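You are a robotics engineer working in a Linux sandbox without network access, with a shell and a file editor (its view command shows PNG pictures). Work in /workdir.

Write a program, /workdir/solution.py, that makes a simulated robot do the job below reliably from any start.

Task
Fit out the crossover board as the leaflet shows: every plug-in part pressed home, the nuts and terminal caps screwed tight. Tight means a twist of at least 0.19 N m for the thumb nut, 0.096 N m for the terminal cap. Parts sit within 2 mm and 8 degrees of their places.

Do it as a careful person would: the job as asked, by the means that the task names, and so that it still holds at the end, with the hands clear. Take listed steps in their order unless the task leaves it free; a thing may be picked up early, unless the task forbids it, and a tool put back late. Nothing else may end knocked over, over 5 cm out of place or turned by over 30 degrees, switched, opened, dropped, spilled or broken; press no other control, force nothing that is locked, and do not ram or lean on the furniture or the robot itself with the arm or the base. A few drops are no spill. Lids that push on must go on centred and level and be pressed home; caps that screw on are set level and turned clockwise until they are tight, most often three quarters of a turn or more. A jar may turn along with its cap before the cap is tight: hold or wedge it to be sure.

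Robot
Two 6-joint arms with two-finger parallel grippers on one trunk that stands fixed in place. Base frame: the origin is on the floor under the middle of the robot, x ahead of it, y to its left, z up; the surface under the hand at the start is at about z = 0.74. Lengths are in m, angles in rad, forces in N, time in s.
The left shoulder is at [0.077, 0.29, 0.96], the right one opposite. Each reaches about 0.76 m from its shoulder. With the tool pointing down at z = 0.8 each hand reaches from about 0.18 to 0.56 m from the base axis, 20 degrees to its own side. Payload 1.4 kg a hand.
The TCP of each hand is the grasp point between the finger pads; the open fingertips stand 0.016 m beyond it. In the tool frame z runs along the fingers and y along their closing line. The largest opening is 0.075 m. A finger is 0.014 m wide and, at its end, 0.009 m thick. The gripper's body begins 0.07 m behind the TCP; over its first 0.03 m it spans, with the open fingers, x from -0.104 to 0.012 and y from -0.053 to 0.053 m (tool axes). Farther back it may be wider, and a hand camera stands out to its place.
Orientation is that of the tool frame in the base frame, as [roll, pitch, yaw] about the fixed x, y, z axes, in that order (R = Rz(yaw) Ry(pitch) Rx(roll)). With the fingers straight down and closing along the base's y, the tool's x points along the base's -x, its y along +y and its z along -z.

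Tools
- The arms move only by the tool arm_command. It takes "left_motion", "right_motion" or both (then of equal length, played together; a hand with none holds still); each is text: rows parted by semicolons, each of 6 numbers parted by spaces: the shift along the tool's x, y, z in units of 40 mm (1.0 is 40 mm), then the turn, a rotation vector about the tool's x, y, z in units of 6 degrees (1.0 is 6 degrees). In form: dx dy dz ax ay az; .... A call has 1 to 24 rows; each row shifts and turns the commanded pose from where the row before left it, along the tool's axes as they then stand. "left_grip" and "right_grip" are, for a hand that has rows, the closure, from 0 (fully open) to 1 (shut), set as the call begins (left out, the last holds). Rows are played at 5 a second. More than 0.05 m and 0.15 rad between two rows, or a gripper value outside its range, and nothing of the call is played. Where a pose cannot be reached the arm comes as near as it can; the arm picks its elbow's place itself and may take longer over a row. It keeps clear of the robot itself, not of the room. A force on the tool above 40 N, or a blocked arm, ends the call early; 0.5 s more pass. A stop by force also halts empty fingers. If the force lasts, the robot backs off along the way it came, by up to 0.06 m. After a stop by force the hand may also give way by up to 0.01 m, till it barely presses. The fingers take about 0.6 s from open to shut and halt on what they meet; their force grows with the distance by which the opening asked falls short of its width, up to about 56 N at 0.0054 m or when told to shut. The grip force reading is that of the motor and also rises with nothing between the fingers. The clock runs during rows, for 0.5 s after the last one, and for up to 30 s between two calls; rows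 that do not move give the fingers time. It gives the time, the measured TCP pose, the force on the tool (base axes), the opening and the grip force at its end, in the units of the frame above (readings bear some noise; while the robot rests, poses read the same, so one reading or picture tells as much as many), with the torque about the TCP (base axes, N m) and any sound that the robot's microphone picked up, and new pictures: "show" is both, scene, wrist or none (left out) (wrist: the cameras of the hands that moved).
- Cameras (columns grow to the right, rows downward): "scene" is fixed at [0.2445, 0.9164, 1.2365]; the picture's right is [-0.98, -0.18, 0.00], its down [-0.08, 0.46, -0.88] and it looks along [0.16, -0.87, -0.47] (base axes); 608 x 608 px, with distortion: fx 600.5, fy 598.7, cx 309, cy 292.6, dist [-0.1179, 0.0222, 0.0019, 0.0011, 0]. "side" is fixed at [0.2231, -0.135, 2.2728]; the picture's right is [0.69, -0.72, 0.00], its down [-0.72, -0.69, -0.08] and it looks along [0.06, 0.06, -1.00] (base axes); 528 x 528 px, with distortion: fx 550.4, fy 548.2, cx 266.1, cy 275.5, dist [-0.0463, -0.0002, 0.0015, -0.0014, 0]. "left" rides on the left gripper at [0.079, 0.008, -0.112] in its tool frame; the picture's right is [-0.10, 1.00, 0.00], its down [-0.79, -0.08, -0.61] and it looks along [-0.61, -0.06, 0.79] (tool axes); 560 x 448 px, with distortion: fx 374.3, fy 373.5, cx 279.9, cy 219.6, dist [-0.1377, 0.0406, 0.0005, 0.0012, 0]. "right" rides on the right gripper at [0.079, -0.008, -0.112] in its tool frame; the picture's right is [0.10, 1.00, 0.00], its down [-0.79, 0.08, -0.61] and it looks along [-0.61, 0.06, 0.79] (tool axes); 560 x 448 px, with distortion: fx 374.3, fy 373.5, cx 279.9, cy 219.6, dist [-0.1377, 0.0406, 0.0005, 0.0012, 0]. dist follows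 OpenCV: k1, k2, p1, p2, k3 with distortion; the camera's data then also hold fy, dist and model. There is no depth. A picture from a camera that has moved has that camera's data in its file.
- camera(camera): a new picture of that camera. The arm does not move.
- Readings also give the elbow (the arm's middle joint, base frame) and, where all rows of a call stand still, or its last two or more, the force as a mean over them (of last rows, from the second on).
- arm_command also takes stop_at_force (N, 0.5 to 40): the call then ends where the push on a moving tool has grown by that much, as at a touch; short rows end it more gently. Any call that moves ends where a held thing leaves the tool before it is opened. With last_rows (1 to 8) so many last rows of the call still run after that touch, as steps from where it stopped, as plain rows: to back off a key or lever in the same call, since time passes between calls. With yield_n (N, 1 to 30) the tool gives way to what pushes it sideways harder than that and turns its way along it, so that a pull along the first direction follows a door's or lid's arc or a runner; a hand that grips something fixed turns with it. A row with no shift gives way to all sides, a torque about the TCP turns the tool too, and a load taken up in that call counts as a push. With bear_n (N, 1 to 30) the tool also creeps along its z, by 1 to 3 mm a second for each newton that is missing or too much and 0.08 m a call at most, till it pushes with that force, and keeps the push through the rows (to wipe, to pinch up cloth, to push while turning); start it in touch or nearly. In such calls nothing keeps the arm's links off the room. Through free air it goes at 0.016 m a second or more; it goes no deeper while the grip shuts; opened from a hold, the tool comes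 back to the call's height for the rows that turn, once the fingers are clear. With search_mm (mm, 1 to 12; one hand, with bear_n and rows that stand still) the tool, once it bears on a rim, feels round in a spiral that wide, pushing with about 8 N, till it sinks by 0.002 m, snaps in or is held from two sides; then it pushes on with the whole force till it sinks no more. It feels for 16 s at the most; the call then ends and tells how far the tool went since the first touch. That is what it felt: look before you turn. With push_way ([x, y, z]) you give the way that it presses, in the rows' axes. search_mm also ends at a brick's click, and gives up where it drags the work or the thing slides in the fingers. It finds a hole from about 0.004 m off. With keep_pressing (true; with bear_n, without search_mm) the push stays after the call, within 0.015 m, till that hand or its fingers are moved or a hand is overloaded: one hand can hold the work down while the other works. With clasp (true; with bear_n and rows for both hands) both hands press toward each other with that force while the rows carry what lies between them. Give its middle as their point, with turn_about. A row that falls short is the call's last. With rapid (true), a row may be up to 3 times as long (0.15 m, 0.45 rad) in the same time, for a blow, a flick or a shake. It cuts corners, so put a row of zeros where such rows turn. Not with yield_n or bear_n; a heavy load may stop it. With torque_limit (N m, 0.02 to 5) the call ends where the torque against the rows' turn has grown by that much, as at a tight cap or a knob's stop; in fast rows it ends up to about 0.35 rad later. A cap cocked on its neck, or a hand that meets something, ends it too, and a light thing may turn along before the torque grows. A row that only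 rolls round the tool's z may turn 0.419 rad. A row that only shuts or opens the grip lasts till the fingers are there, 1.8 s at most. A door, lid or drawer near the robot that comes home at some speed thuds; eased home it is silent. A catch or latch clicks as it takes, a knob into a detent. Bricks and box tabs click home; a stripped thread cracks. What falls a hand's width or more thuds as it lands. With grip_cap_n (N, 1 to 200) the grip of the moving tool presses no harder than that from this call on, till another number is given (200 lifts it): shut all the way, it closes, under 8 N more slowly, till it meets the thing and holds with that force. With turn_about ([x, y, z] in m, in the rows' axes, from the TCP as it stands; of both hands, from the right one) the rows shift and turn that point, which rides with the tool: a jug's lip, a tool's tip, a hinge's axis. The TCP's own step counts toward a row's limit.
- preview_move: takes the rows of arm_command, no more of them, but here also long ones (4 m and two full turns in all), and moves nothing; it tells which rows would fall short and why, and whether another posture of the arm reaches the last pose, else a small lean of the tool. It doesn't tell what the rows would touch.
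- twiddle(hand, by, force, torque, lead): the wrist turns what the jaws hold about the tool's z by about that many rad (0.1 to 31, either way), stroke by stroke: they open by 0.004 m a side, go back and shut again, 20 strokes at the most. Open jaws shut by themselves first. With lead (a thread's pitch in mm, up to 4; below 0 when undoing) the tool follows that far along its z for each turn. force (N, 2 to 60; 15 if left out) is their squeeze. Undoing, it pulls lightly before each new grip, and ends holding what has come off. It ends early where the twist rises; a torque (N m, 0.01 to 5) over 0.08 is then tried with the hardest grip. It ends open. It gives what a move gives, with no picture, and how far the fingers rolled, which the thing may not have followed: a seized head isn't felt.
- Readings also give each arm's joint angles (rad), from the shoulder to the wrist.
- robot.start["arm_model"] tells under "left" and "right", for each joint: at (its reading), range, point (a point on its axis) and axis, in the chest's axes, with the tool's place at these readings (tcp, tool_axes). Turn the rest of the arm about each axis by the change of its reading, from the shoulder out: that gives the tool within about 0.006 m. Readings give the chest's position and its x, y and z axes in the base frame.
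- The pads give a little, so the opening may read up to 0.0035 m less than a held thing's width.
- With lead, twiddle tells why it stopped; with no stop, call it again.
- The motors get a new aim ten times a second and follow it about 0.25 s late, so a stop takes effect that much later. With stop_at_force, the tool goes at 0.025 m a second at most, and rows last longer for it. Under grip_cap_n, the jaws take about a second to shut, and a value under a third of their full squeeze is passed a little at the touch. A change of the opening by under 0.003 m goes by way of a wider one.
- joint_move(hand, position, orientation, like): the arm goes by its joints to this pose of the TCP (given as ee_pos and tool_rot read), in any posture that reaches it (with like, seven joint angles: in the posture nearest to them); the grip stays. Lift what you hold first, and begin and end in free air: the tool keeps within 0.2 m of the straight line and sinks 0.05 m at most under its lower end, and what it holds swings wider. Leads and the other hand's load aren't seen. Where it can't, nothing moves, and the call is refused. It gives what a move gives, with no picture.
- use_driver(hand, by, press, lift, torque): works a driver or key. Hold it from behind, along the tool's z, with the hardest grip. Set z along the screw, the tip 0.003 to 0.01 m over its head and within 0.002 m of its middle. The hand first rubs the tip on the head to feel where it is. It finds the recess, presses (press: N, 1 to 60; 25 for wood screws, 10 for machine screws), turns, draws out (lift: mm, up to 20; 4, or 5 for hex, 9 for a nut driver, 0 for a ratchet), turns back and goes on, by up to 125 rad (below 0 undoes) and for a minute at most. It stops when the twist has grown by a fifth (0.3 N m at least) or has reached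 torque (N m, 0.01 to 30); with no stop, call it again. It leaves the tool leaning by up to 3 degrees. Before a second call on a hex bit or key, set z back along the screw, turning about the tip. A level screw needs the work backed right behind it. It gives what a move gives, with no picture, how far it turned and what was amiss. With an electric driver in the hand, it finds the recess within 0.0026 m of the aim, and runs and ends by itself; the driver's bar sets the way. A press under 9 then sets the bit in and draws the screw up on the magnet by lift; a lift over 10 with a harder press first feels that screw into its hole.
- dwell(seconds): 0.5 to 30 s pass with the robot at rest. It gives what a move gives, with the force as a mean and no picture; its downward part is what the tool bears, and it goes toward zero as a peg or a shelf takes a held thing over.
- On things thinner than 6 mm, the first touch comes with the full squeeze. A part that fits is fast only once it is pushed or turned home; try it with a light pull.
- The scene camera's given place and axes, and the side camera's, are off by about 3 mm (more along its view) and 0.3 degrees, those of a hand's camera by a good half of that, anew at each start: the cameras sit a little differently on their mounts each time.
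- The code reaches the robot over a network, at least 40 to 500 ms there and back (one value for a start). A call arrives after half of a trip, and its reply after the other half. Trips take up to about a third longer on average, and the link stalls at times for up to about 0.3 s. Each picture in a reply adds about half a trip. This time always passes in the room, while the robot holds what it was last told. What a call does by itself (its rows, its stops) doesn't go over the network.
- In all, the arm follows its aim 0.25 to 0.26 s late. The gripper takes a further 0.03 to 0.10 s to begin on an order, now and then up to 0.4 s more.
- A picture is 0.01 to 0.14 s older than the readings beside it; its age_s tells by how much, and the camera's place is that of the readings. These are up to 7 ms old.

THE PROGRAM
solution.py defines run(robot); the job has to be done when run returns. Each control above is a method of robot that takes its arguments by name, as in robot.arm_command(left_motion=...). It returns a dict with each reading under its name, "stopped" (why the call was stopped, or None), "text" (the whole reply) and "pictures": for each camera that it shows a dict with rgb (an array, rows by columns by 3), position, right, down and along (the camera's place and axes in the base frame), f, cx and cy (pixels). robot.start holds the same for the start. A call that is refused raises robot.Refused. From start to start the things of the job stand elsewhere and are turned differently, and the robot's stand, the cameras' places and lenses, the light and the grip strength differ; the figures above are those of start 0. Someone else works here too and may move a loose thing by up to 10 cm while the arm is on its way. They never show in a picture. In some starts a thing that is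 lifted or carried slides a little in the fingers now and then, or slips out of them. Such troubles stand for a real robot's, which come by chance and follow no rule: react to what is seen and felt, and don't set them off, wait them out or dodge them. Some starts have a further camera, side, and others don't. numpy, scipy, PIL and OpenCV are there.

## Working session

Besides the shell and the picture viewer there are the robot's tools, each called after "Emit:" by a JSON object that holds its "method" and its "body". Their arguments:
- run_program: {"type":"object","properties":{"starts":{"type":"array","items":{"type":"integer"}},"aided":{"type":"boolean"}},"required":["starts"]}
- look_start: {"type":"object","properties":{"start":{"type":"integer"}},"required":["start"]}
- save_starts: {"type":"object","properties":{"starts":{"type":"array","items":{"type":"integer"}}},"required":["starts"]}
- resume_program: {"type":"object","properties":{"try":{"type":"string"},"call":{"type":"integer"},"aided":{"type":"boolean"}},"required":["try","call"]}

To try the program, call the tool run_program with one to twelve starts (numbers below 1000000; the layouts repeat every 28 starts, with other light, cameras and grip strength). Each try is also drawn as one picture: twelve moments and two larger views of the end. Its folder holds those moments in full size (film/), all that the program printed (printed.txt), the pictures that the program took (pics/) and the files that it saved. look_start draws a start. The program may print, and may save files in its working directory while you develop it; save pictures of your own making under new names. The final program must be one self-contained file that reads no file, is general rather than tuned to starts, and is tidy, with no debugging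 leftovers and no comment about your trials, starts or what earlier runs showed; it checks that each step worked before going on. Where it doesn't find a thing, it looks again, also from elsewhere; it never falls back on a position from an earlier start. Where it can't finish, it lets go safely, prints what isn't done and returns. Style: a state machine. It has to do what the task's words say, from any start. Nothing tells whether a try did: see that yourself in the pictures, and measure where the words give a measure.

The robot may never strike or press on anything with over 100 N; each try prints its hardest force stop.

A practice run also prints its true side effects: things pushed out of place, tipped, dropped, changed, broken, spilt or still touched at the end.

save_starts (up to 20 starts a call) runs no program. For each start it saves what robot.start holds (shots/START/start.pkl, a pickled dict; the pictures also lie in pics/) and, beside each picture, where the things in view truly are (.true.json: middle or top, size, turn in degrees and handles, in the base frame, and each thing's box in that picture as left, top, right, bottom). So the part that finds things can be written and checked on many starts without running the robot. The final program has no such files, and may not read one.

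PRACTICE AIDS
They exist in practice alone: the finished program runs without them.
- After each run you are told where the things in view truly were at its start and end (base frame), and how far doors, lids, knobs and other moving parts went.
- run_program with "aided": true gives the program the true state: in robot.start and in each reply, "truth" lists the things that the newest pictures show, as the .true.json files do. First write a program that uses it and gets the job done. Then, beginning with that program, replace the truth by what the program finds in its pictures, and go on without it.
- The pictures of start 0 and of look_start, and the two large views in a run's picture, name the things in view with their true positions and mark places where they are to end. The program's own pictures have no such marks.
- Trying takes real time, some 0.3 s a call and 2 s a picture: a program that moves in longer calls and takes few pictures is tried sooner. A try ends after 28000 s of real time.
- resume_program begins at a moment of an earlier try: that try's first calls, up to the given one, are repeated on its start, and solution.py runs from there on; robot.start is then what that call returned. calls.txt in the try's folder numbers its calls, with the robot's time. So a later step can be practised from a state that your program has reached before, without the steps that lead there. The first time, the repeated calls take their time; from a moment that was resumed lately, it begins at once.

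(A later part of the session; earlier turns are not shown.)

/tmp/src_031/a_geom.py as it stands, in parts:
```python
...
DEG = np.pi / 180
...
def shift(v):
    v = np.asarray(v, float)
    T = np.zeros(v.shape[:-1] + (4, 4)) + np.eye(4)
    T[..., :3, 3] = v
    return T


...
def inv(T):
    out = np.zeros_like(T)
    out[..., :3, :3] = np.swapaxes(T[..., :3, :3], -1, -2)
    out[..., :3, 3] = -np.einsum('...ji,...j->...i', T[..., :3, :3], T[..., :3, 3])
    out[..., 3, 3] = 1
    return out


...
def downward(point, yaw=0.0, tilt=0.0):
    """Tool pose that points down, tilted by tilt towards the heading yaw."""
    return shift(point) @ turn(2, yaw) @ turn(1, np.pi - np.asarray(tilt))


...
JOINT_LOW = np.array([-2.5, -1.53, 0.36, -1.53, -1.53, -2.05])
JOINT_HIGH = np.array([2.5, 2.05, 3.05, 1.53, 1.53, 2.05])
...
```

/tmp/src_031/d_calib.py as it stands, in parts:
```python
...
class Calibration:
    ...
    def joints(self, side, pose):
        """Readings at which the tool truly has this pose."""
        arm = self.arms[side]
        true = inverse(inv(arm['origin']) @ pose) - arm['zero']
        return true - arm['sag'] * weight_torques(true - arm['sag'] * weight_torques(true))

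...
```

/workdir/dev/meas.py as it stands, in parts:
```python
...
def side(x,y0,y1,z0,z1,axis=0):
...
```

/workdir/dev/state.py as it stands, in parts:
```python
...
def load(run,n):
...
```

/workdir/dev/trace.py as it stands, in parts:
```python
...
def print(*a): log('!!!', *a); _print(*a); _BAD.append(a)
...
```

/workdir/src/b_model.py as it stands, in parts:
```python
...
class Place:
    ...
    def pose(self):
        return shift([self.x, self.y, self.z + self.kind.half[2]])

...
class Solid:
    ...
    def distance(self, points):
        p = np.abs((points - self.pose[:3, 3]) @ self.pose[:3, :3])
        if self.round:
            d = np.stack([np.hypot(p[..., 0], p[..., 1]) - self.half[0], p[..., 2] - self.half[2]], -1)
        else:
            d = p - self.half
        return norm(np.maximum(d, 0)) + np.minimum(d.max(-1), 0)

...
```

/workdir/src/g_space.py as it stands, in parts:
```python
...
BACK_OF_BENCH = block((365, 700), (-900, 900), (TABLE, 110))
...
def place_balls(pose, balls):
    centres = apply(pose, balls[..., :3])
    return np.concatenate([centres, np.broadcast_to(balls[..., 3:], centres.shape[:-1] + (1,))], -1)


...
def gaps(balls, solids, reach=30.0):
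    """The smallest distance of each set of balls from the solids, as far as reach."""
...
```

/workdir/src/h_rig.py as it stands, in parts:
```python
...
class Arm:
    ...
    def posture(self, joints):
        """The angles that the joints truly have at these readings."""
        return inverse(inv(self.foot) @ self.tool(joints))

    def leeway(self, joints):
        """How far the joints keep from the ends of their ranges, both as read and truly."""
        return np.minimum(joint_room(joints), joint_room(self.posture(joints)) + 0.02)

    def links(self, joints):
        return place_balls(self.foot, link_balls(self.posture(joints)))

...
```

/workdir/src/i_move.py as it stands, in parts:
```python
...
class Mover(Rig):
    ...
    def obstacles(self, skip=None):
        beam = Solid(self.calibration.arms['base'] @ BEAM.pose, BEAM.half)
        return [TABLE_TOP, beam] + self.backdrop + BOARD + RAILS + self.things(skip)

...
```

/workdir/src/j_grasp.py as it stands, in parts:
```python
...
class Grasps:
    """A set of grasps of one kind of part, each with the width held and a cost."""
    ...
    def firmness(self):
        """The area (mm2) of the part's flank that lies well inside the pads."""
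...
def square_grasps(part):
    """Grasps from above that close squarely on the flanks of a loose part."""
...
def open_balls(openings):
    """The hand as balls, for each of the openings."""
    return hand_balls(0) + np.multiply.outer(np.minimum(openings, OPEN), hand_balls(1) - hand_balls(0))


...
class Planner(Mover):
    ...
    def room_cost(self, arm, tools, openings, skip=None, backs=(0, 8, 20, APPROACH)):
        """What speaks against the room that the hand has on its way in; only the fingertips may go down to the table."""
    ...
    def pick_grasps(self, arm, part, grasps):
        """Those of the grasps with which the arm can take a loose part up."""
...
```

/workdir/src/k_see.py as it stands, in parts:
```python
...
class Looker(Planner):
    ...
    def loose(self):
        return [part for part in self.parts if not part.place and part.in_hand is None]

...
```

View /workdir/dev/t.png

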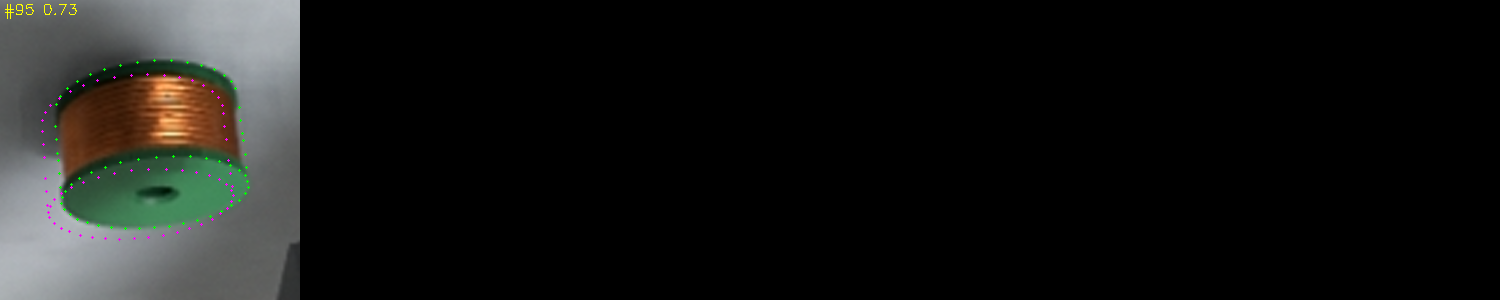

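```bash
cd /workdir && python dev/state.py 033_start6 94 best_shift 2>&1 | tail -3; cat > dev/t110.py <<'E'
import sys;sys.path[:0]=['/workdir/dev','/workdir/src']
import state,numpy as np
import j_grasp as J
from n_main import *
np.set_printoptions(precision=2,suppress=True,linewidth=200)
m=state.load('033_start6','94best_shift');part=m.args[0];arm=m.arms[1]
p0=part.pose.copy()
for dx in (-7,0,10,20,30):
  part.pose=shift([dx,0,0])@p0
  for tilts in ([40],[50],[52.5]):
    J.PICK_TILTS=np.array(tilts+[-t for t in tilts])
    g=m.pick_grasps(arm,part,square_grasps(part))
    print(dx,tilts,len(g),g.cost[:1],g[:1].firmness() if len(g) else '',g.poses[:1,:3,3], (m.calibration.joints('right',part.pose@g.poses[0])/DEG) if len(g) else '')
print(JOINT_LOW/DEG,JOINT_HIGH/DEG, BACK_OF_BENCH.centre-BACK_OF_BENCH.extent)
E
python dev/t110.py; cat src/e_hand.py src/g_space.py
```

```text
saved 94 
saved 94 best_shift
saved 94 
-7 [40] 0 []  [] 
-7 [50] 0 []  [] 
-7 [52.5] 0 []  [] 
0 [40] 0 []  [] 
0 [50] 0 []  [] 
0 [52.5] 0 []  [] 
10 [40] 0 []  [] 
10 [50] 0 []  [] 
10 [52.5] 0 []  [] 
20 [40] 0 []  [] 
20 [50] 0 []  [] 
20 [52.5] 0 []  [] 
30 [40] 0 []  [] 
30 [50] 0 []  [] 
30 [52.5] 0 []  [] 
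[-143.24  -87.66   20.63  -87.66  -87.66 -117.46] [143.24 117.46 174.75  87.66  87.66 117.46] [ 365. -900.  -16.]
from d_calib import *


# ----------------------------------------------------------------- the hand
# Tool frame, with a finger's y counted outwards from its pad. A finger looks like a wedge whose web sweeps back,
# and needs the room of a stack of blocks.

OPEN = 75.0
FINGER_Z = np.array([-68, -52, -40, -20, -12, 0, 8, 14, 16.0])
FINGER_BACK = np.array([-100, -90, -59, -38, -30.5, -19.5, -12, -7, -6])
FINGER_INNER = np.array([4.5, 4.5, 3.6, 1.7, 1.2, 0.45, 0.1, 0.4, 0.9])
FINGER_OUTER = np.array([25, 24.8, 19.9, 11.5, 8.2, 5.5, 4.6, 3, 1.7])
FINGER_FRONT, FINGER_TIP = 6.0, 16.0
HAND_BODY = [block((-104, 9), (-45, 45), (-98, -61)), block((-76, -12), (-32, 32), (-200, -98), True)]
HAND_CAMERA = block((0, 104), (-24, 24), (-142, -100))
FINGER_BLOCKS = [block((-7, 7), (0, 9), (-14, 16)), block((-29.5, 7), (0.3, 9), (-14, 3.5)), block((-7, 7), (0, 12), (-14, -11.3)),
                 block((-54, 7), (1.3, 18), (-34, -14)), block((-97, 7), (3, 25), (-62, -34)),
                 Solid(shift([-8.6, 2.5, 6.2]) @ turn(1, 42 * DEG), [3.8, 2.5, 7.5])]
FINGER_POINTS = np.array([(x, y, z) for xs, ys, z in [
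    ((-7, 0, 7), (0, 9), 16), ((-7, 7), (0, 9), 10), ((-11.5,), (0, 4.5), 8.5), ((7, -14, -22, -29.5), (0.3, 9), 3.5), ((7, -29.5), (0.3, 9), -4),
    ((7, -7), (12,), -11.3), ((7, -5, -17, -29), (18,), -14), ((7,), (0,), -14), ((-41, -54), (1.3, 9.5, 18), -14),
    ((7, -54), (1.3, 18), -24), ((7, -20, -47), (25,), -34), ((-68, -82, -97), (3, 14, 25), -34), ((7, -97), (3, 25), -50)]
    for x in xs for y in ys], float)
BODY_BALLS = np.array([(x, y, -80, 21) for x in (-88, -60, -32, -6) for y in (-32, 0, 32)]
                      + [(-44, 0, -122, 34), (25, 0, -122, 12), (52, 0, -122, 14), (79, 0, -124, 23)], float)


def hand_balls(opening):
    """The hand as balls: rows of x, y, z and radius."""
    finger = np.c_[FINGER_POINTS + [0, opening / 2, 0], np.zeros(len(FINGER_POINTS))]
    return np.vstack([finger, finger * [1, -1, 1, 1], BODY_BALLS])


def wedge_distance(points, opening):
    x, z, out = points[..., 0], points[..., 2], np.abs(points[..., 1]) - opening / 2
    return np.max([x - FINGER_FRONT, 0.7 * (np.interp(z, FINGER_Z, FINGER_BACK) - x), z - FINGER_TIP, FINGER_Z[0] - z,
                   -out, 0.93 * (out - np.interp(z, FINGER_Z, FINGER_OUTER))], 0)


def hand_distance(points, opening):
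    folded = np.stack([points[..., 0], np.abs(points[..., 1]) - opening / 2, points[..., 2]], -1)
    return np.min([solid.distance(folded) for solid in FINGER_BLOCKS]
                  + [solid.distance(points) for solid in HAND_BODY + [HAND_CAMERA]], 0)


class Hand:
    """A hand at some pose, as a thing that hides others."""

    def __init__(self, pose, opening):
        self.pose, self.opening = pose, opening

    def hides(self, eye, points, margin=0.0):
        back = inv(self.pose)
        eye, points = apply(back, eye), apply(back, points)
        steps = np.cumsum(np.geomspace(1, 6, 45))
        along = np.minimum(steps, norm(eye - points)[..., None] - 30)
        way = points[..., None, :] + unit(eye - points)[..., None, :] * along[..., None]
        hidden = np.any(wedge_distance(way, self.opening + 2) < margin + 0.6, -1)
        return hidden | np.any([solid.hides(eye, points, margin) for solid in HAND_BODY], 0)


def hand_mask(view, mount, opening):
    """Which pixels of a hand's camera look past that hand."""
    rings = [[(x, opening / 2 + y, z) for x in (FINGER_FRONT, back) for y in (0, outer)]
             for z, back, outer in zip(FINGER_Z, FINGER_BACK, FINGER_OUTER)]
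    pieces = [np.array(a + b) * [1, sign, 1] for a, b in zip(rings, rings[1:]) for sign in (1, -1)]
    pieces += [np.array([(x, y + step, z) for x in (7, -60) for step in (0, 15) for z in (-62, -95)], float)
               for y in range(-45, 45, 15)]
    covered = np.zeros(view.rgb.shape[:2], np.uint8)
    for piece in pieces:
        uv = view.pixels(apply(inv(mount), piece))
        cv2.fillConvexPoly(covered, cv2.convexHull(uv[uv[:, 0] > -900].round().astype(np.int32)), 1)
    return 1 - cv2.dilate(covered, cv2.getStructuringElement(cv2.MORPH_ELLIPSE, (9, 9)))


def hand_outline(side, opening):
    """Strokes along the open hand's outline, as its own camera sees it."""
    strokes = []
    for sign in (1, -1):
        outer = np.c_[np.full(len(FINGER_Z), FINGER_FRONT), sign * (opening / 2 + FINGER_OUTER), FINGER_Z]
        inner = np.c_[FINGER_BACK, sign * (opening / 2 + FINGER_INNER), FINGER_Z]
        strokes += [stroke(line[k], line[k + 1], 8)[1:-1] for line, first in ((outer, 1), (inner, 3))
                    for k in range(first, 7)]
        strokes.append(stroke(*[[FINGER_FRONT, sign * (opening / 2 + y), 15.9] for y in (0.9, 1.7)]))
    mirror = [1, 1 if side == 'left' else -1, 1]
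    ledges = [((6, 8, -63.05), (6, 14, -63.05)), ((6, 15, -63.05), (6, 21, -63.05)), ((3, -4, -72.1), (3, -16, -72.1))]
    return np.array(strokes + [stroke(a, b) * mirror for a, b in ledges])
from f_paint import *


# --------------------------------------------------------------- free space

TABLE_TOP = block((TABLE_FRONT - 5, 900), (-1500, 1500), (TABLE - 40, TABLE))
BEAM = block((-200, 170), (-445, 445), (790, 860))
BACK_OF_BENCH = block((365, 700), (-900, 900), (TABLE, 110))
LINK_BALLS = [(0, 0.5, 42), (0, 1, 48), (1, 0.25, 40), (1, 0.5, 36), (1, 0.75, 36), (1, 1, 44), (2, 1, 40)]


def place_balls(pose, balls):
    centres = apply(pose, balls[..., :3])
    return np.concatenate([centres, np.broadcast_to(balls[..., 3:], centres.shape[:-1] + (1,))], -1)


def link_balls(joints):
    """An arm up to its wrist as balls, from the arm's base."""
    points = arm_points(joints)
    centres = [points[..., k, :] * (1 - share) + points[..., k + 1, :] * share for k, share, _ in LINK_BALLS]
    outward = -(turn(2, joints[..., 0]) @ turn(1, joints[..., 1:4].sum(-1)))[..., :3, 0]
    centres += [points[..., 3, :] + 72 * outward, 0.7 * points[..., 2, :] + 0.3 * points[..., 3, :] + 55 * outward]
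    radii = np.array([ball[2] for ball in LINK_BALLS] + [44, 36])
    centres = np.stack(centres, -2)
    return np.concatenate([centres, np.broadcast_to(radii[:, None], centres.shape[:-1] + (1,))], -1)


def part_balls(kind):
    """Points on the corners, edges and pins of a part."""
    points = body_edges(kind)[0][:, -1]
    if kind.pitch:
        points = np.vstack([points, [[0, y, -kind.half[2] - PIN_LENGTH] for y in (kind.pitch / 2, -kind.pitch / 2)]])
    return np.c_[points, np.ones(len(points))]


def gaps(balls, solids, reach=30.0):
    """The smallest distance of each set of balls from the solids, as far as reach."""
    flat = balls.reshape(-1, 4)
    best = np.full(len(flat), reach)
    low, high = (flat[:, :3] - flat[:, 3:] - reach).T.copy(), (flat[:, :3] + flat[:, 3:] + reach).T.copy()
    lowest, highest = low.min(1, initial=np.inf), high.max(1, initial=-np.inf)
    for solid in solids:
        bottom, top = solid.centre - solid.extent, solid.centre + solid.extent
        if np.all(lowest < top) and np.all(highest > bottom):
            near = np.flatnonzero((low[2] < top[2]) & (low[1] < top[1]) & (high[1] > bottom[1])
                                  & (low[0] < top[0]) & (high[0] > bottom[0]))
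            best[near] = np.minimum(best[near], solid.distance(flat[near, :3]) - flat[near, 3])
    return best.reshape(balls.shape[:-1]).min(-1, initial=reach)


def ball_gaps(a, b):
    return (norm(a[..., :, None, :3] - b[..., None, :, :3]) - a[..., :, None, 3] - b[..., None, :, 3]).min((-1, -2))


def hand_gaps(balls, pose, opening):
    """The smallest distance of each set of balls from a hand."""
    return (hand_distance(apply(inv(pose), balls[..., :3]), opening) - balls[..., 3]).min(-1)


def hands_gap(poses, opening, other_opening):
    """How far a hand keeps from the other one, for each pose of that in its own frame."""
    return np.minimum(hand_gaps(place_balls(poses, hand_balls(other_opening)), np.eye(4), opening),
                      hand_gaps(place_balls(inv(poses), hand_balls(opening)), np.eye(4), other_opening))


def interpolate(waypoints, step=0.07):
    """Joint angles in small steps along straight lines between the waypoints."""
    path = [waypoints[0][None]]
    for a, b in zip(waypoints, waypoints[1:]):
        path.append(np.linspace(a, b, int(np.max(np.abs(b - a) * [1.5, 1.5, 1.2, 0.8, 0.6, 0.4]) / step) + 2)[1:])
    return np.vstack(path)


def between(a, b, count):
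    """Poses on the straight way from a to b, without a."""
    return a @ twist(np.linspace(0, 1, count + 1)[1:, None] * untwist(inv(a) @ b))
```

```bash
cd /workdir && cat > dev/t110.py <<'E'
import sys;sys.path[:0]=['/workdir/dev','/workdir/src']
import state,numpy as np
import j_grasp as J
from n_main import *
np.set_printoptions(precision=2,suppress=True,linewidth=200)
m=state.load('033_start6','94best_shift');part=m.args[0];arm=m.arms[1]
p0=part.pose.copy()
for dx in (-4,):
  part.pose=shift([dx,0,0])@p0
  for tilts in ([30],[40],[45],[50],[55]):
    J.PICK_TILTS=np.array(tilts+[-t for t in tilts])
    g=square_grasps(part);tools=part.pose@g.poses
    j=m.calibration.joints('right',np.stack([tools,shift([0,0,30])@tools,shift([0,0,10])@tools]))
    lw=arm.leeway(j)
    rc=m.room_cost(arm,tools,g.width+6,part,(0,))
    k=np.argsort(-lw[0]-10*np.isfinite(rc))[:4]
    print(tilts,len(g))
    for i in k: print('  ',lw[:,i],rc[i],g.firmness()[i].round(),g.poses[i,:3,3],j[0,i]/DEG,arm.posture(j[0,i])/DEG)
E
python dev/t110.py; sed -n 80,135p src/a_geom.py
```

```text
[30] 333
   [-0.25 -0.25 -0.25] 0.1875 31.0 [-6.85 -6.85 17.12] [-15.03  71.66  49.21  32.18 -23.63 125.37] [-14.56  90.26   5.27  59.63 -25.51 124.06]
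   [-0.25 -0.26 -0.25] 0.1875 43.0 [-6.5  -6.5  16.25] [-14.98  71.83  49.06  32.14 -23.61 125.43] [-14.52  90.35   5.16  59.52 -25.5  124.1 ]
   [-0.25 -0.26 -0.25] 0.1875 54.0 [-6.15 -6.15 15.38] [-14.93  72.01  48.9   32.09 -23.6  125.48] [-14.47  90.44   5.05  59.41 -25.49 124.15]
   [-0.25 -0.26 -0.25] 0.34631355629213645 64.0 [-5.8  -5.8  14.51] [-14.89  72.18  48.75  32.05 -23.59 125.53] [-14.43  90.54   4.94  59.29 -25.47 124.19]
[40] 144
   [0.4  0.37 0.39] inf 30.0 [-11.89   0.    14.39] [-5.09 59.89 68.83  0.44 -1.16 -1.89] [-5.36 74.36 42.44 23.35 -3.72 -4.  ]
   [0.39 0.36 0.38] inf 40.0 [-11.26   0.    13.62] [-5.08 60.12 68.54  0.49 -1.16 -1.89] [-5.36 74.72 41.88 23.55 -3.71 -3.99]
   [0.38 0.35 0.38] inf 53.0 [-10.62   0.    12.85] [-5.07 60.36 68.26  0.54 -1.15 -1.88] [-5.35 75.09 41.31 23.75 -3.71 -3.99]
   [0.38 0.35 0.37] inf 30.0 [-11.51   3.08  14.37] [-2.69 60.23 68.    1.47  9.98 11.55] [-3.15 74.93 41.19 24.43  7.24  9.3 ]
[45] 109
   [-0.61 -0.63 -0.62] 1.4698712314361393 74.0 [-2.67 -9.95 10.44] [-13.46  87.1  -14.38  66.94 -43.11 -86.17] [-13.01  75.86   2.53  60.79 -44.9  -87.63]
   [-0.61 -0.63 -0.62] 1.2420276157551073 60.0 [ -2.85 -10.63  11.16] [-13.53  87.04 -14.43  67.08 -43.12 -86.26] [-13.07  75.77   2.58  60.89 -44.9  -87.72]
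   [-0.61 -0.63 -0.62] 1.075339986657755 46.0 [ -3.03 -11.31  11.87] [-13.6   86.97 -14.48  67.22 -43.12 -86.36] [-13.13  75.68   2.63  60.99 -44.89 -87.81]
   [-0.61 -0.64 -0.62] 0.9480993157666463 32.0 [ -3.21 -11.99  12.58] [-13.67  86.9  -14.54  67.35 -43.12 -86.46] [-13.2   75.59   2.68  61.09 -44.89 -87.9 ]
[50] 83
   [-0.45 -0.44 -0.44] 0.5427648904367441 25.0 [ -6.72 -11.64  11.47] [-14.56  87.93   9.16  50.08 -45.68 -64.95] [-14.12  87.24  -6.17  56.87 -47.42 -66.32]
   [-0.45 -0.44 -0.44] 0.6307170527509173 39.0 [ -6.34 -10.99  10.82] [-14.49  88.     9.12  49.93 -45.65 -64.84] [-14.05  87.29  -6.18  56.71 -47.4  -66.22]
   [-0.45 -0.44 -0.45] 0.7526857778278154 53.0 [ -5.96 -10.33  10.17] [-14.41  88.08   9.08  49.78 -45.63 -64.73] [-13.98  87.34  -6.18  56.55 -47.38 -66.13]
   [-0.45 -0.44 -0.45] 0.9331367389639385 68.0 [-5.58 -9.67  9.52] [-14.34  88.15   9.04  49.62 -45.6  -64.63] [-13.91  87.39  -6.19  56.39 -47.36 -66.03]
[55] 72
   [0.94 0.94 0.94] inf 31.0 [-13.58   0.     9.66] [ -5.45  55.31  90.33 -31.43  -2.21  -1.02] [ -5.76  64.76  73.13 -12.73  -4.94  -3.13]
   [0.93 0.94 0.93] inf 45.0 [-12.77   0.     9.08] [ -5.44  55.52  90.03 -31.35  -2.2   -1.02] [ -5.75  65.01  72.75 -12.6   -4.94  -3.12]
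   [0.92 0.93 0.93] inf 62.0 [-11.95   0.     8.5 ] [ -5.43  55.74  89.73 -31.27  -2.19  -1.01] [ -5.74  65.26  72.36 -12.47  -4.93  -3.11]
   [0.92 0.93 0.92] inf 30.0 [-13.14   3.52   9.64] [ -1.64  55.59  89.42 -30.15  13.17   9.94] [ -2.26  65.12  72.21 -11.69  10.12   7.65]
    return shift(point) @ turn(2, yaw) @ turn(1, np.pi - np.asarray(tilt))


# -------------------------------------------------------------- kinematics
# Joint angles: base, shoulder, elbow, wrist pitch, wrist yaw, roll; alike for both arms.

SHOULDER, UPPER_ARM, FOREARM, FOREARM_BEND, WRIST = 20.0, 264.0, 252.2, 0.2402, 74.0
HAND = np.array([44.0, 0.0, 166.3])
JOINT_LOW = np.array([-2.5, -1.53, 0.36, -1.53, -1.53, -2.05])
JOINT_HIGH = np.array([2.5, 2.05, 3.05, 1.53, 1.53, 2.05])


def arm_points(q):
    """Shoulder, elbow, wrist pitch joint and wrist centre, from the arm's base."""
    pitch = np.stack([q[..., 1], q[..., 1] + q[..., 2] - FOREARM_BEND, q[..., 1:4].sum(-1)], -1)
    links = np.array([UPPER_ARM, FOREARM, WRIST])
    zero = np.zeros(q.shape[:-1] + (1,))
    out = SHOULDER + np.concatenate([zero, np.cumsum(links * np.sin(pitch), -1)], -1)
    up = np.concatenate([zero, np.cumsum(links * np.cos(pitch), -1)], -1)
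    return np.stack([out * np.cos(q[..., :1]), out * np.sin(q[..., :1]), up], -1)


def forward(q):
    T = turn(2, q[..., 0]) @ turn(1, q[..., 1:4].sum(-1)) @ turn(0, q[..., 4]) @ turn(2, q[..., 5])
    T[..., :3, 3] = arm_points(q)[..., 3, :] + T[..., :3, :3] @ HAND
    return T


def inverse(T):
    """Joint angles for a tool pose; beyond reach the elbow's angle falls below its range."""
    centre = T[..., :3, 3] - T[..., :3, :3] @ HAND
    heading = np.arctan2(centre[..., 1], centre[..., 0])
    M = turn(2, -heading) @ T
    pitch = np.arctan2(M[..., 0, 2], M[..., 2, 2]) % (2 * np.pi)
    out = np.hypot(centre[..., 0], centre[..., 1]) - SHOULDER - WRIST * np.sin(pitch)
    up = centre[..., 2] - WRIST * np.cos(pitch)
    cosine = (out ** 2 + up ** 2 - UPPER_ARM ** 2 - FOREARM ** 2) / (2 * UPPER_ARM * FOREARM)
    bend = np.arccos(np.clip(cosine, -1, 1))
    shoulder = np.arctan2(out, up) - np.arctan2(FOREARM * np.sin(bend), UPPER_ARM + FOREARM * np.cos(bend))
    elbow = bend + FOREARM_BEND
    return np.stack([heading, shoulder, elbow - np.maximum(cosine - 1, 0), pitch - shoulder - elbow,
                     -np.arcsin(np.clip(M[..., 1, 2], -1, 1)), np.arctan2(M[..., 1, 0], M[..., 1, 1])], -1)


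def joint_room(q):
    """Distance of the nearest joint from the end of its range."""
    return np.minimum(q - JOINT_LOW, JOINT_HIGH - q).min(-1)


def weight_torques(q):
    """Rough torques (N m) of the arm's own weight."""
    pitch = q[..., 1:4].sum(-1)
    wrist = (0.82 + 0.47 * np.cos(q[..., 4])) * np.sin(pitch)
    elbow = wrist + 4.6 * np.sin(q[..., 1] + q[..., 2] - FOREARM_BEND)
    shoulder = elbow + 7.8 * np.sin(q[..., 1])
    return np.stack([0 * wrist, shoulder, elbow, wrist, 0.47 * np.sin(q[..., 4]) * np.cos(pitch), 0 * wrist], -1)
```

```bash
cd /workdir && cat >> dev/t110.py <<'E'
J.PICK_TILTS=np.array([40]);g=square_grasps(part);tools=part.pose@g.poses
j=m.calibration.joints('right',tools);k=np.argsort(-arm.leeway(j))[:3]
obs=m.obstacles(part)
for i in k:
    balls=open_balls(g.width[i]+6);padded = balls + np.clip(0.08 * (6 - balls[..., 2:3]), 0, 6) * [0, 0, 0, 1]
    th=place_balls(tools[i],padded)
    for o in obs:
        d=gaps(th,[o]);dl=gaps(arm.links(j[i])[1:],[o])
        if min(d,dl)<10: print(i,d,dl,o.centre,o.half,np.argmin(o.distance(th[:,:3])-th[:,3]),len(th))
print([(p.kind.name,p.pose[:3,3].round(),p.rough) for p in m.loose() if p.pose[1,3]<-150])
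E
python dev/t110.py | tail -12
```

```text
   [-0.61 -0.64 -0.62] 0.9480993157666463 32.0 [ -3.21 -11.99  12.58] [-13.67  86.9  -14.54  67.35 -43.12 -86.46] [-13.2   75.59   2.68  61.09 -44.89 -87.9 ]
[50] 83
   [-0.45 -0.44 -0.44] 0.5427648904367441 25.0 [ -6.72 -11.64  11.47] [-14.56  87.93   9.16  50.08 -45.68 -64.95] [-14.12  87.24  -6.17  56.87 -47.42 -66.32]
   [-0.45 -0.44 -0.44] 0.6307170527509173 39.0 [ -6.34 -10.99  10.82] [-14.49  88.     9.12  49.93 -45.65 -64.84] [-14.05  87.29  -6.18  56.71 -47.4  -66.22]
   [-0.45 -0.44 -0.45] 0.7526857778278154 53.0 [ -5.96 -10.33  10.17] [-14.41  88.08   9.08  49.78 -45.63 -64.73] [-13.98  87.34  -6.18  56.55 -47.38 -66.13]
   [-0.45 -0.44 -0.45] 0.9331367389639385 68.0 [-5.58 -9.67  9.52] [-14.34  88.15   9.04  49.62 -45.6  -64.63] [-13.91  87.39  -6.19  56.39 -47.36 -66.03]
[55] 72
   [0.94 0.94 0.94] inf 31.0 [-13.58   0.     9.66] [ -5.45  55.31  90.33 -31.43  -2.21  -1.02] [ -5.76  64.76  73.13 -12.73  -4.94  -3.13]
   [0.93 0.94 0.93] inf 45.0 [-12.77   0.     9.08] [ -5.44  55.52  90.03 -31.35  -2.2   -1.02] [ -5.75  65.01  72.75 -12.6   -4.94  -3.12]
   [0.92 0.93 0.93] inf 62.0 [-11.95   0.     8.5 ] [ -5.43  55.74  89.73 -31.27  -2.19  -1.01] [ -5.74  65.26  72.36 -12.47  -4.93  -3.11]
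   [0.92 0.93 0.92] inf 30.0 [-13.14   3.52   9.64] [ -1.64  55.59  89.42 -30.15  13.17   9.94] [ -2.26  65.12  72.21 -11.69  10.12   7.65]
[('thumb nut', array([  -7., -452.,   -7.]), np.False_), ('thumb nut', array([ -38., -195.,  -11.]), np.False_), ('thumb nut', array([ 141., -232.,   -9.]), np.False_), ('small coil', array([ 309., -273.,   -7.]), False), ('red terminal cap', array([ -17., -353.,   -6.]), np.True_), ('black terminal cap', array([ -25., -305.,   -7.]), np.False_)]
```

```bash
cd /workdir && sed -i 's/J.PICK_TILTS=np.array(\[40\]);/J.PICK_TILTS=np.array([40,-40]);/; s/for tilts in (\[30\],.*/for tilts in ():/' dev/t110.py && python dev/t110.py | tail -12
```

```text
124 6.166571901102316 30.0 [372.5   0.  -36. ] [ 527.5 1500.    20. ] 62 130
124 -10.050417230489842 29.008386701721136 [339.29  -9.06  77.78] [ 62. 216. 165.] 116 130
100 5.4005368339429225 30.0 [372.5   0.  -36. ] [ 527.5 1500.    20. ] 62 130
100 -10.074993255303326 28.379488820369488 [339.29  -9.06  77.78] [ 62. 216. 165.] 116 130
52 4.634501766783533 30.0 [372.5   0.  -36. ] [ 527.5 1500.    20. ] 62 130
52 -10.099569280116896 27.757318932837265 [339.29  -9.06  77.78] [ 62. 216. 165.] 116 130
[('thumb nut', array([  -7., -452.,   -7.]), np.False_), ('thumb nut', array([ -38., -195.,  -11.]), np.False_), ('thumb nut', array([ 141., -232.,   -9.]), np.False_), ('small coil', array([ 309., -273.,   -7.]), False), ('red terminal cap', array([ -17., -353.,   -6.]), np.True_), ('black terminal cap', array([ -25., -305.,   -7.]), np.False_)]
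```

```bash
cd /workdir && cat > dev/t110.py <<'E'
import sys;sys.path[:0]=['/workdir/dev','/workdir/src']
import state,numpy as np
import j_grasp as J
from n_main import *
np.set_printoptions(precision=2,suppress=True,linewidth=200)
m=state.load('033_start6','94best_shift');part=m.args[0];arm=m.arms[1]
part.pose=shift([-4,0,0])@part.pose
obs=m.obstacles(part)
for tilt in (30,35,40,45,50):
  for yaw in range(-60,31,10):
    tool=downward(part.pose[:3,3],yaw*DEG,tilt*DEG)@shift([0,0,-14])
    g=Grasps(part.kind,(inv(part.pose)@tool)[None]);j=m.calibration.joints('right',tool)
    balls=open_balls(g.width[0]+6);padded = balls + np.clip(0.08 * (6 - balls[..., 2:3]), 0, 6) * [0, 0, 0, 1]
    th=place_balls(tool,padded);d=[gaps(th,[o]) for o in obs]
    print(tilt,yaw,tool[:3,2],'lw %.2f'%arm.leeway(j),'firm',g.firmness().round(),'gap',np.round(d[:4],1),round(min(d[4:]),1))
E
python dev/t110.py; grep -n "LEAFLET" src/c_view.py; sed -n 245,280p src/c_view.py
```

```text
30 -60 [ 0.25 -0.43 -0.87] lw -0.40 firm [94.] gap [  3.5  30.  -16.3 -31. ] 30.0
30 -50 [ 0.32 -0.38 -0.87] lw -0.43 firm [94.] gap [  3.5  30.  -20.4 -31.1] 30.0
30 -40 [ 0.38 -0.32 -0.87] lw -0.44 firm [94.] gap [  3.5  30.  -22.2 -29.6] 30.0
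30 -30 [ 0.43 -0.25 -0.87] lw -0.39 firm [94.] gap [  3.5  30.  -21.8 -26.5] 30.0
30 -20 [ 0.47 -0.17 -0.87] lw -0.35 firm [94.] gap [  3.5  30.  -19.1 -22. ] 30.0
30 -10 [ 0.49 -0.09 -0.87] lw -0.32 firm [94.] gap [  3.5  30.  -14.2 -16.2] 30.0
30 0 [ 0.5   0.   -0.87] lw -0.32 firm [94.] gap [  3.5  30.   -7.3 -11.5] 30.0
30 10 [ 0.49  0.09 -0.87] lw -0.34 firm [94.] gap [  3.5  30.  -14.2 -15.9] 30.0
30 20 [ 0.47  0.17 -0.87] lw -0.39 firm [94.] gap [  3.5  30.  -19.  -19.2] 30.0
30 30 [ 0.43  0.25 -0.87] lw -0.45 firm [94.] gap [  3.5  30.  -21.7 -24.7] 30.0
35 -60 [ 0.29 -0.5  -0.82] lw -0.42 firm [91.] gap [  3.1  30.  -12.3 -37.1] 30.0
35 -50 [ 0.37 -0.44 -0.82] lw -0.43 firm [91.] gap [  3.1  30.  -15.2 -36.4] 30.0
35 -40 [ 0.44 -0.37 -0.82] lw -0.32 firm [91.] gap [  3.1  30.  -16.  -34. ] 30.0
35 -30 [ 0.5  -0.29 -0.82] lw -0.24 firm [91.] gap [  3.1  30.  -14.8 -29.9] 30.0
35 -20 [ 0.54 -0.2  -0.82] lw -0.18 firm [91.] gap [  3.1  30.  -11.5 -24.3] 30.0
35 -10 [ 0.56 -0.1  -0.82] lw -0.15 firm [91.] gap [  3.1  30.   -6.2 -17.2] 30.0
35 0 [ 0.57  0.   -0.82] lw -0.15 firm [91.] gap [  3.1  30.    0.8 -11.2] 30.0
35 10 [ 0.56  0.1  -0.82] lw -0.18 firm [91.] gap [  3.1  30.   -6.2 -13.6] 30.0
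35 20 [ 0.54  0.2  -0.82] lw -0.23 firm [91.] gap [  3.1  30.  -11.4 -15.9] 30.0
35 30 [ 0.5   0.29 -0.82] lw -0.31 firm [91.] gap [  3.1  30.  -14.7 -20.4] 30.0
40 -60 [ 0.32 -0.56 -0.77] lw -0.43 firm [86.] gap [  2.7  30.   -8.  -42.9] 30.0
40 -50 [ 0.41 -0.49 -0.77] lw -0.31 firm [87.] gap [  2.7  30.   -9.7 -41.5] 30.0
40 -40 [ 0.49 -0.41 -0.77] lw -0.19 firm [87.] gap [  2.7  30.   -9.5 -38.2] 30.0
40 -30 [ 0.56 -0.32 -0.77] lw 0.02 firm [87.] gap [  2.7  30.   -7.4 -33.1] 30.0
40 -20 [ 0.6  -0.22 -0.77] lw 0.27 firm [87.] gap [  2.7  30.   -3.5 -26.4] 23.7
40 -10 [ 0.63 -0.11 -0.77] lw 0.35 firm [87.] gap [  2.7  30.    2.1 -18.2] 22.5
40 0 [ 0.64  0.   -0.77] lw 0.35 firm [87.] gap [  2.7  30.    9.3 -10.8] 30.0
40 10 [ 0.63  0.11 -0.77] lw 0.28 firm [87.] gap [  2.7  30.    2.1 -11.3] 30.0
40 20 [ 0.6   0.22 -0.77] lw 0.06 firm [87.] gap [  2.7  30.   -3.5 -12.8] 30.0
40 30 [ 0.56  0.32 -0.77] lw -0.18 firm [87.] gap [  2.7  30.   -7.4 -16. ] 30.0
45 -60 [ 0.35 -0.61 -0.71] lw -0.39 firm [82.] gap [  2.4  30.   -3.6 -48.3] 30.0
45 -50 [ 0.45 -0.54 -0.71] lw -0.21 firm [82.] gap [  2.4  30.   -4.1 -46.3] 30.0
45 -40 [ 0.54 -0.45 -0.71] lw 0.17 firm [82.] gap [  2.4  30.   -2.8 -42.2] 30.0
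45 -30 [ 0.61 -0.35 -0.71] lw 0.43 firm [82.] gap [  2.4  30.    0.2 -36.2] 23.6
45 -20 [ 0.66 -0.24 -0.71] lw 0.56 firm [82.] gap [  2.4  30.    4.8 -28.4] 10.2
45 -10 [ 0.7  -0.12 -0.71] lw 0.61 firm [82.] gap [  2.4  30.   10.8 -19.1] 8.8
45 0 [ 0.71  0.   -0.71] lw 0.61 firm [83.] gap [  2.4  30.   18.1 -10.4] 18.2
45 10 [ 0.7   0.12 -0.71] lw 0.56 firm [83.] gap [ 2.4 30.  10.8 -9. ] 30.0
45 20 [ 0.66  0.24 -0.71] lw 0.44 firm [83.] gap [ 2.4 30.   4.8 -9.5] 30.0
45 30 [ 0.61  0.35 -0.71] lw 0.20 firm [83.] gap [  2.4  30.    0.2 -11.3] 30.0
50 -60 [ 0.38 -0.66 -0.64] lw -0.31 firm [78.] gap [  2.1  30.    0.9 -53.4] 30.0
50 -50 [ 0.49 -0.59 -0.64] lw -0.11 firm [78.] gap [  2.1  30.    1.8 -50.7] 30.0
50 -40 [ 0.59 -0.49 -0.64] lw 0.45 firm [78.] gap [  2.1  30.    4.2 -45.8] 30.0
50 -30 [ 0.66 -0.38 -0.64] lw 0.63 firm [78.] gap [  2.1  30.    8.1 -38.9] 14.6
50 -20 [ 0.72 -0.26 -0.64] lw 0.74 firm [78.] gap [  2.1  30.   13.3 -30.2] -3.0
50 -10 [ 0.75 -0.13 -0.64] lw 0.78 firm [78.] gap [  2.1  30.   19.7 -19.7] -5.0
50 0 [ 0.77  0.   -0.64] lw 0.79 firm [78.] gap [  2.1  30.   27.2 -10.1] 7.9
50 10 [ 0.75  0.13 -0.64] lw 0.74 firm [78.] gap [ 2.1 30.  19.7 -6.7] 30.0
50 20 [ 0.72  0.26 -0.64] lw 0.64 firm [78.] gap [ 2.1 30.  13.3 -6.1] 30.0
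50 30 [ 0.66  0.38 -0.64] lw 0.46 firm [78.] gap [ 2.1 30.   8.1 -6.5] 30.0
248:LEAFLET_SLANT = 29.5 * DEG
249:LEAFLET_PANELS = [(140, 225, 55, 30, 2), (3, 212, 43, 23, 1), (-135, 212, 43, 23, 1),
257:    for y, z, half_y, half_z, weight in LEAFLET_PANELS:
273:        poses = shift(places * [1, 1, 0] + TABLE * EZ) @ turn(2, places[:, 2]) @ turn(1, LEAFLET_SLANT)
# ------------------------------------------------------- finding the leaflet
# Leaflet frame: origin in the middle of its lower edge, y along that edge, z up the sheet, x into it.

LEAFLET_SLANT = 29.5 * DEG
LEAFLET_PANELS = [(140, 225, 55, 30, 2), (3, 212, 43, 23, 1), (-135, 212, 43, 23, 1),
                  (139, 127, 46, 25, 1), (0, 127, 46, 25, 1), (-160, 128, 45, 26, 1),
                  (153, 42, 52, 28, 1), (-2, 45, 56, 31, 2), (-142, 43, 54, 34, 2)]


def leaflet_probes():
    """Pairs of points on a picture of the leaflet and on the white paper beside it, with their weights."""
    pairs, weights = [], []
    for y, z, half_y, half_z, weight in LEAFLET_PANELS:
        for a, b in ((1, 0), (-1, 0), (0.5, 1), (-0.5, -1), (0.5, -1)):
            edge, out = np.array([0, y + a * half_y, z + b * half_z]), np.array([0, int(a), b])
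            if abs(edge[1]) < 195:
                pairs.append([edge - 14 * out, edge + 9 * out])
                weights.append(weight)
    return np.array(pairs), np.array(weights)


def search_leaflet(views, low, high):
    """The pose of the leaflet, which stands on the table between the corners low and high."""
    pairs, weights = leaflet_probes()
    blurred = [cv2.GaussianBlur(view.light[..., 2], (0, 0), 4 * view.scale(np.array([250, 0, 100]))) for view in views]
    low, high = np.array([*low, -28 * DEG]), np.array([*high, 28 * DEG])
    for step in np.outer([12, 4], [1, 1, 0.33 * DEG]):
        places = np.stack(np.meshgrid(*map(np.arange, low, high, step)), -1).reshape(-1, 3)
        poses = shift(places * [1, 1, 0] + TABLE * EZ) @ turn(2, places[:, 2]) @ turn(1, LEAFLET_SLANT)
        points, scores = apply(poses, pairs.reshape(-1, 3)).astype(np.float32), 0
        for view, image in zip(views, blurred):
            uv = view.project(points).reshape(len(poses), -1, 2, 2)
            values = sample(image, uv)
            scores += (np.clip(values[..., 1] - values[..., 0], -0.3, 0.25) - 0.04) * view.sees(uv).all(-1) @ weights
        low, high = (places[np.argmax(scores)] + sign * 1.4 * step for sign in (-1, 1))
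    return poses[np.argmax(scores)]
```

```bash
cd /workdir && ls shots/6/pics shots/6 2>/dev/null | head -20; python - <<'E'
import cv2,numpy as np,glob
ims=[]
for s in (6,0,2,9):
    f=glob.glob(f'/workdir/shots/{s}/pics/*side.png')
    if f:
        im=cv2.imread(f[0]);ims.append(cv2.resize(im[60:330,150:480],None,fx=2,fy=2,interpolation=cv2.INTER_CUBIC))
f=glob.glob(f'/workdir/shots/6/pics/*scene.png')[0];im=cv2.imread(f);ims.append(cv2.resize(im[150:420,0:330],None,fx=2,fy=2,interpolation=cv2.INTER_CUBIC))
ims=ims[:3]+ims[-1:]
while len(ims)<4: ims.append(ims[-1]*0)
cv2.imwrite('/workdir/dev/t.png',np.vstack([np.hstack(ims[:2]),np.hstack(ims[2:4])]))
E
```

```text
shots/6:
pics
start.pkl

shots/6/pics:
000_left.json
000_left.png
000_left.true.json
000_right.json
000_right.png
000_right.true.json
000_scene.json
000_scene.png
000_scene.true.json
000_side.json
000_side.png
000_side.true.json
```

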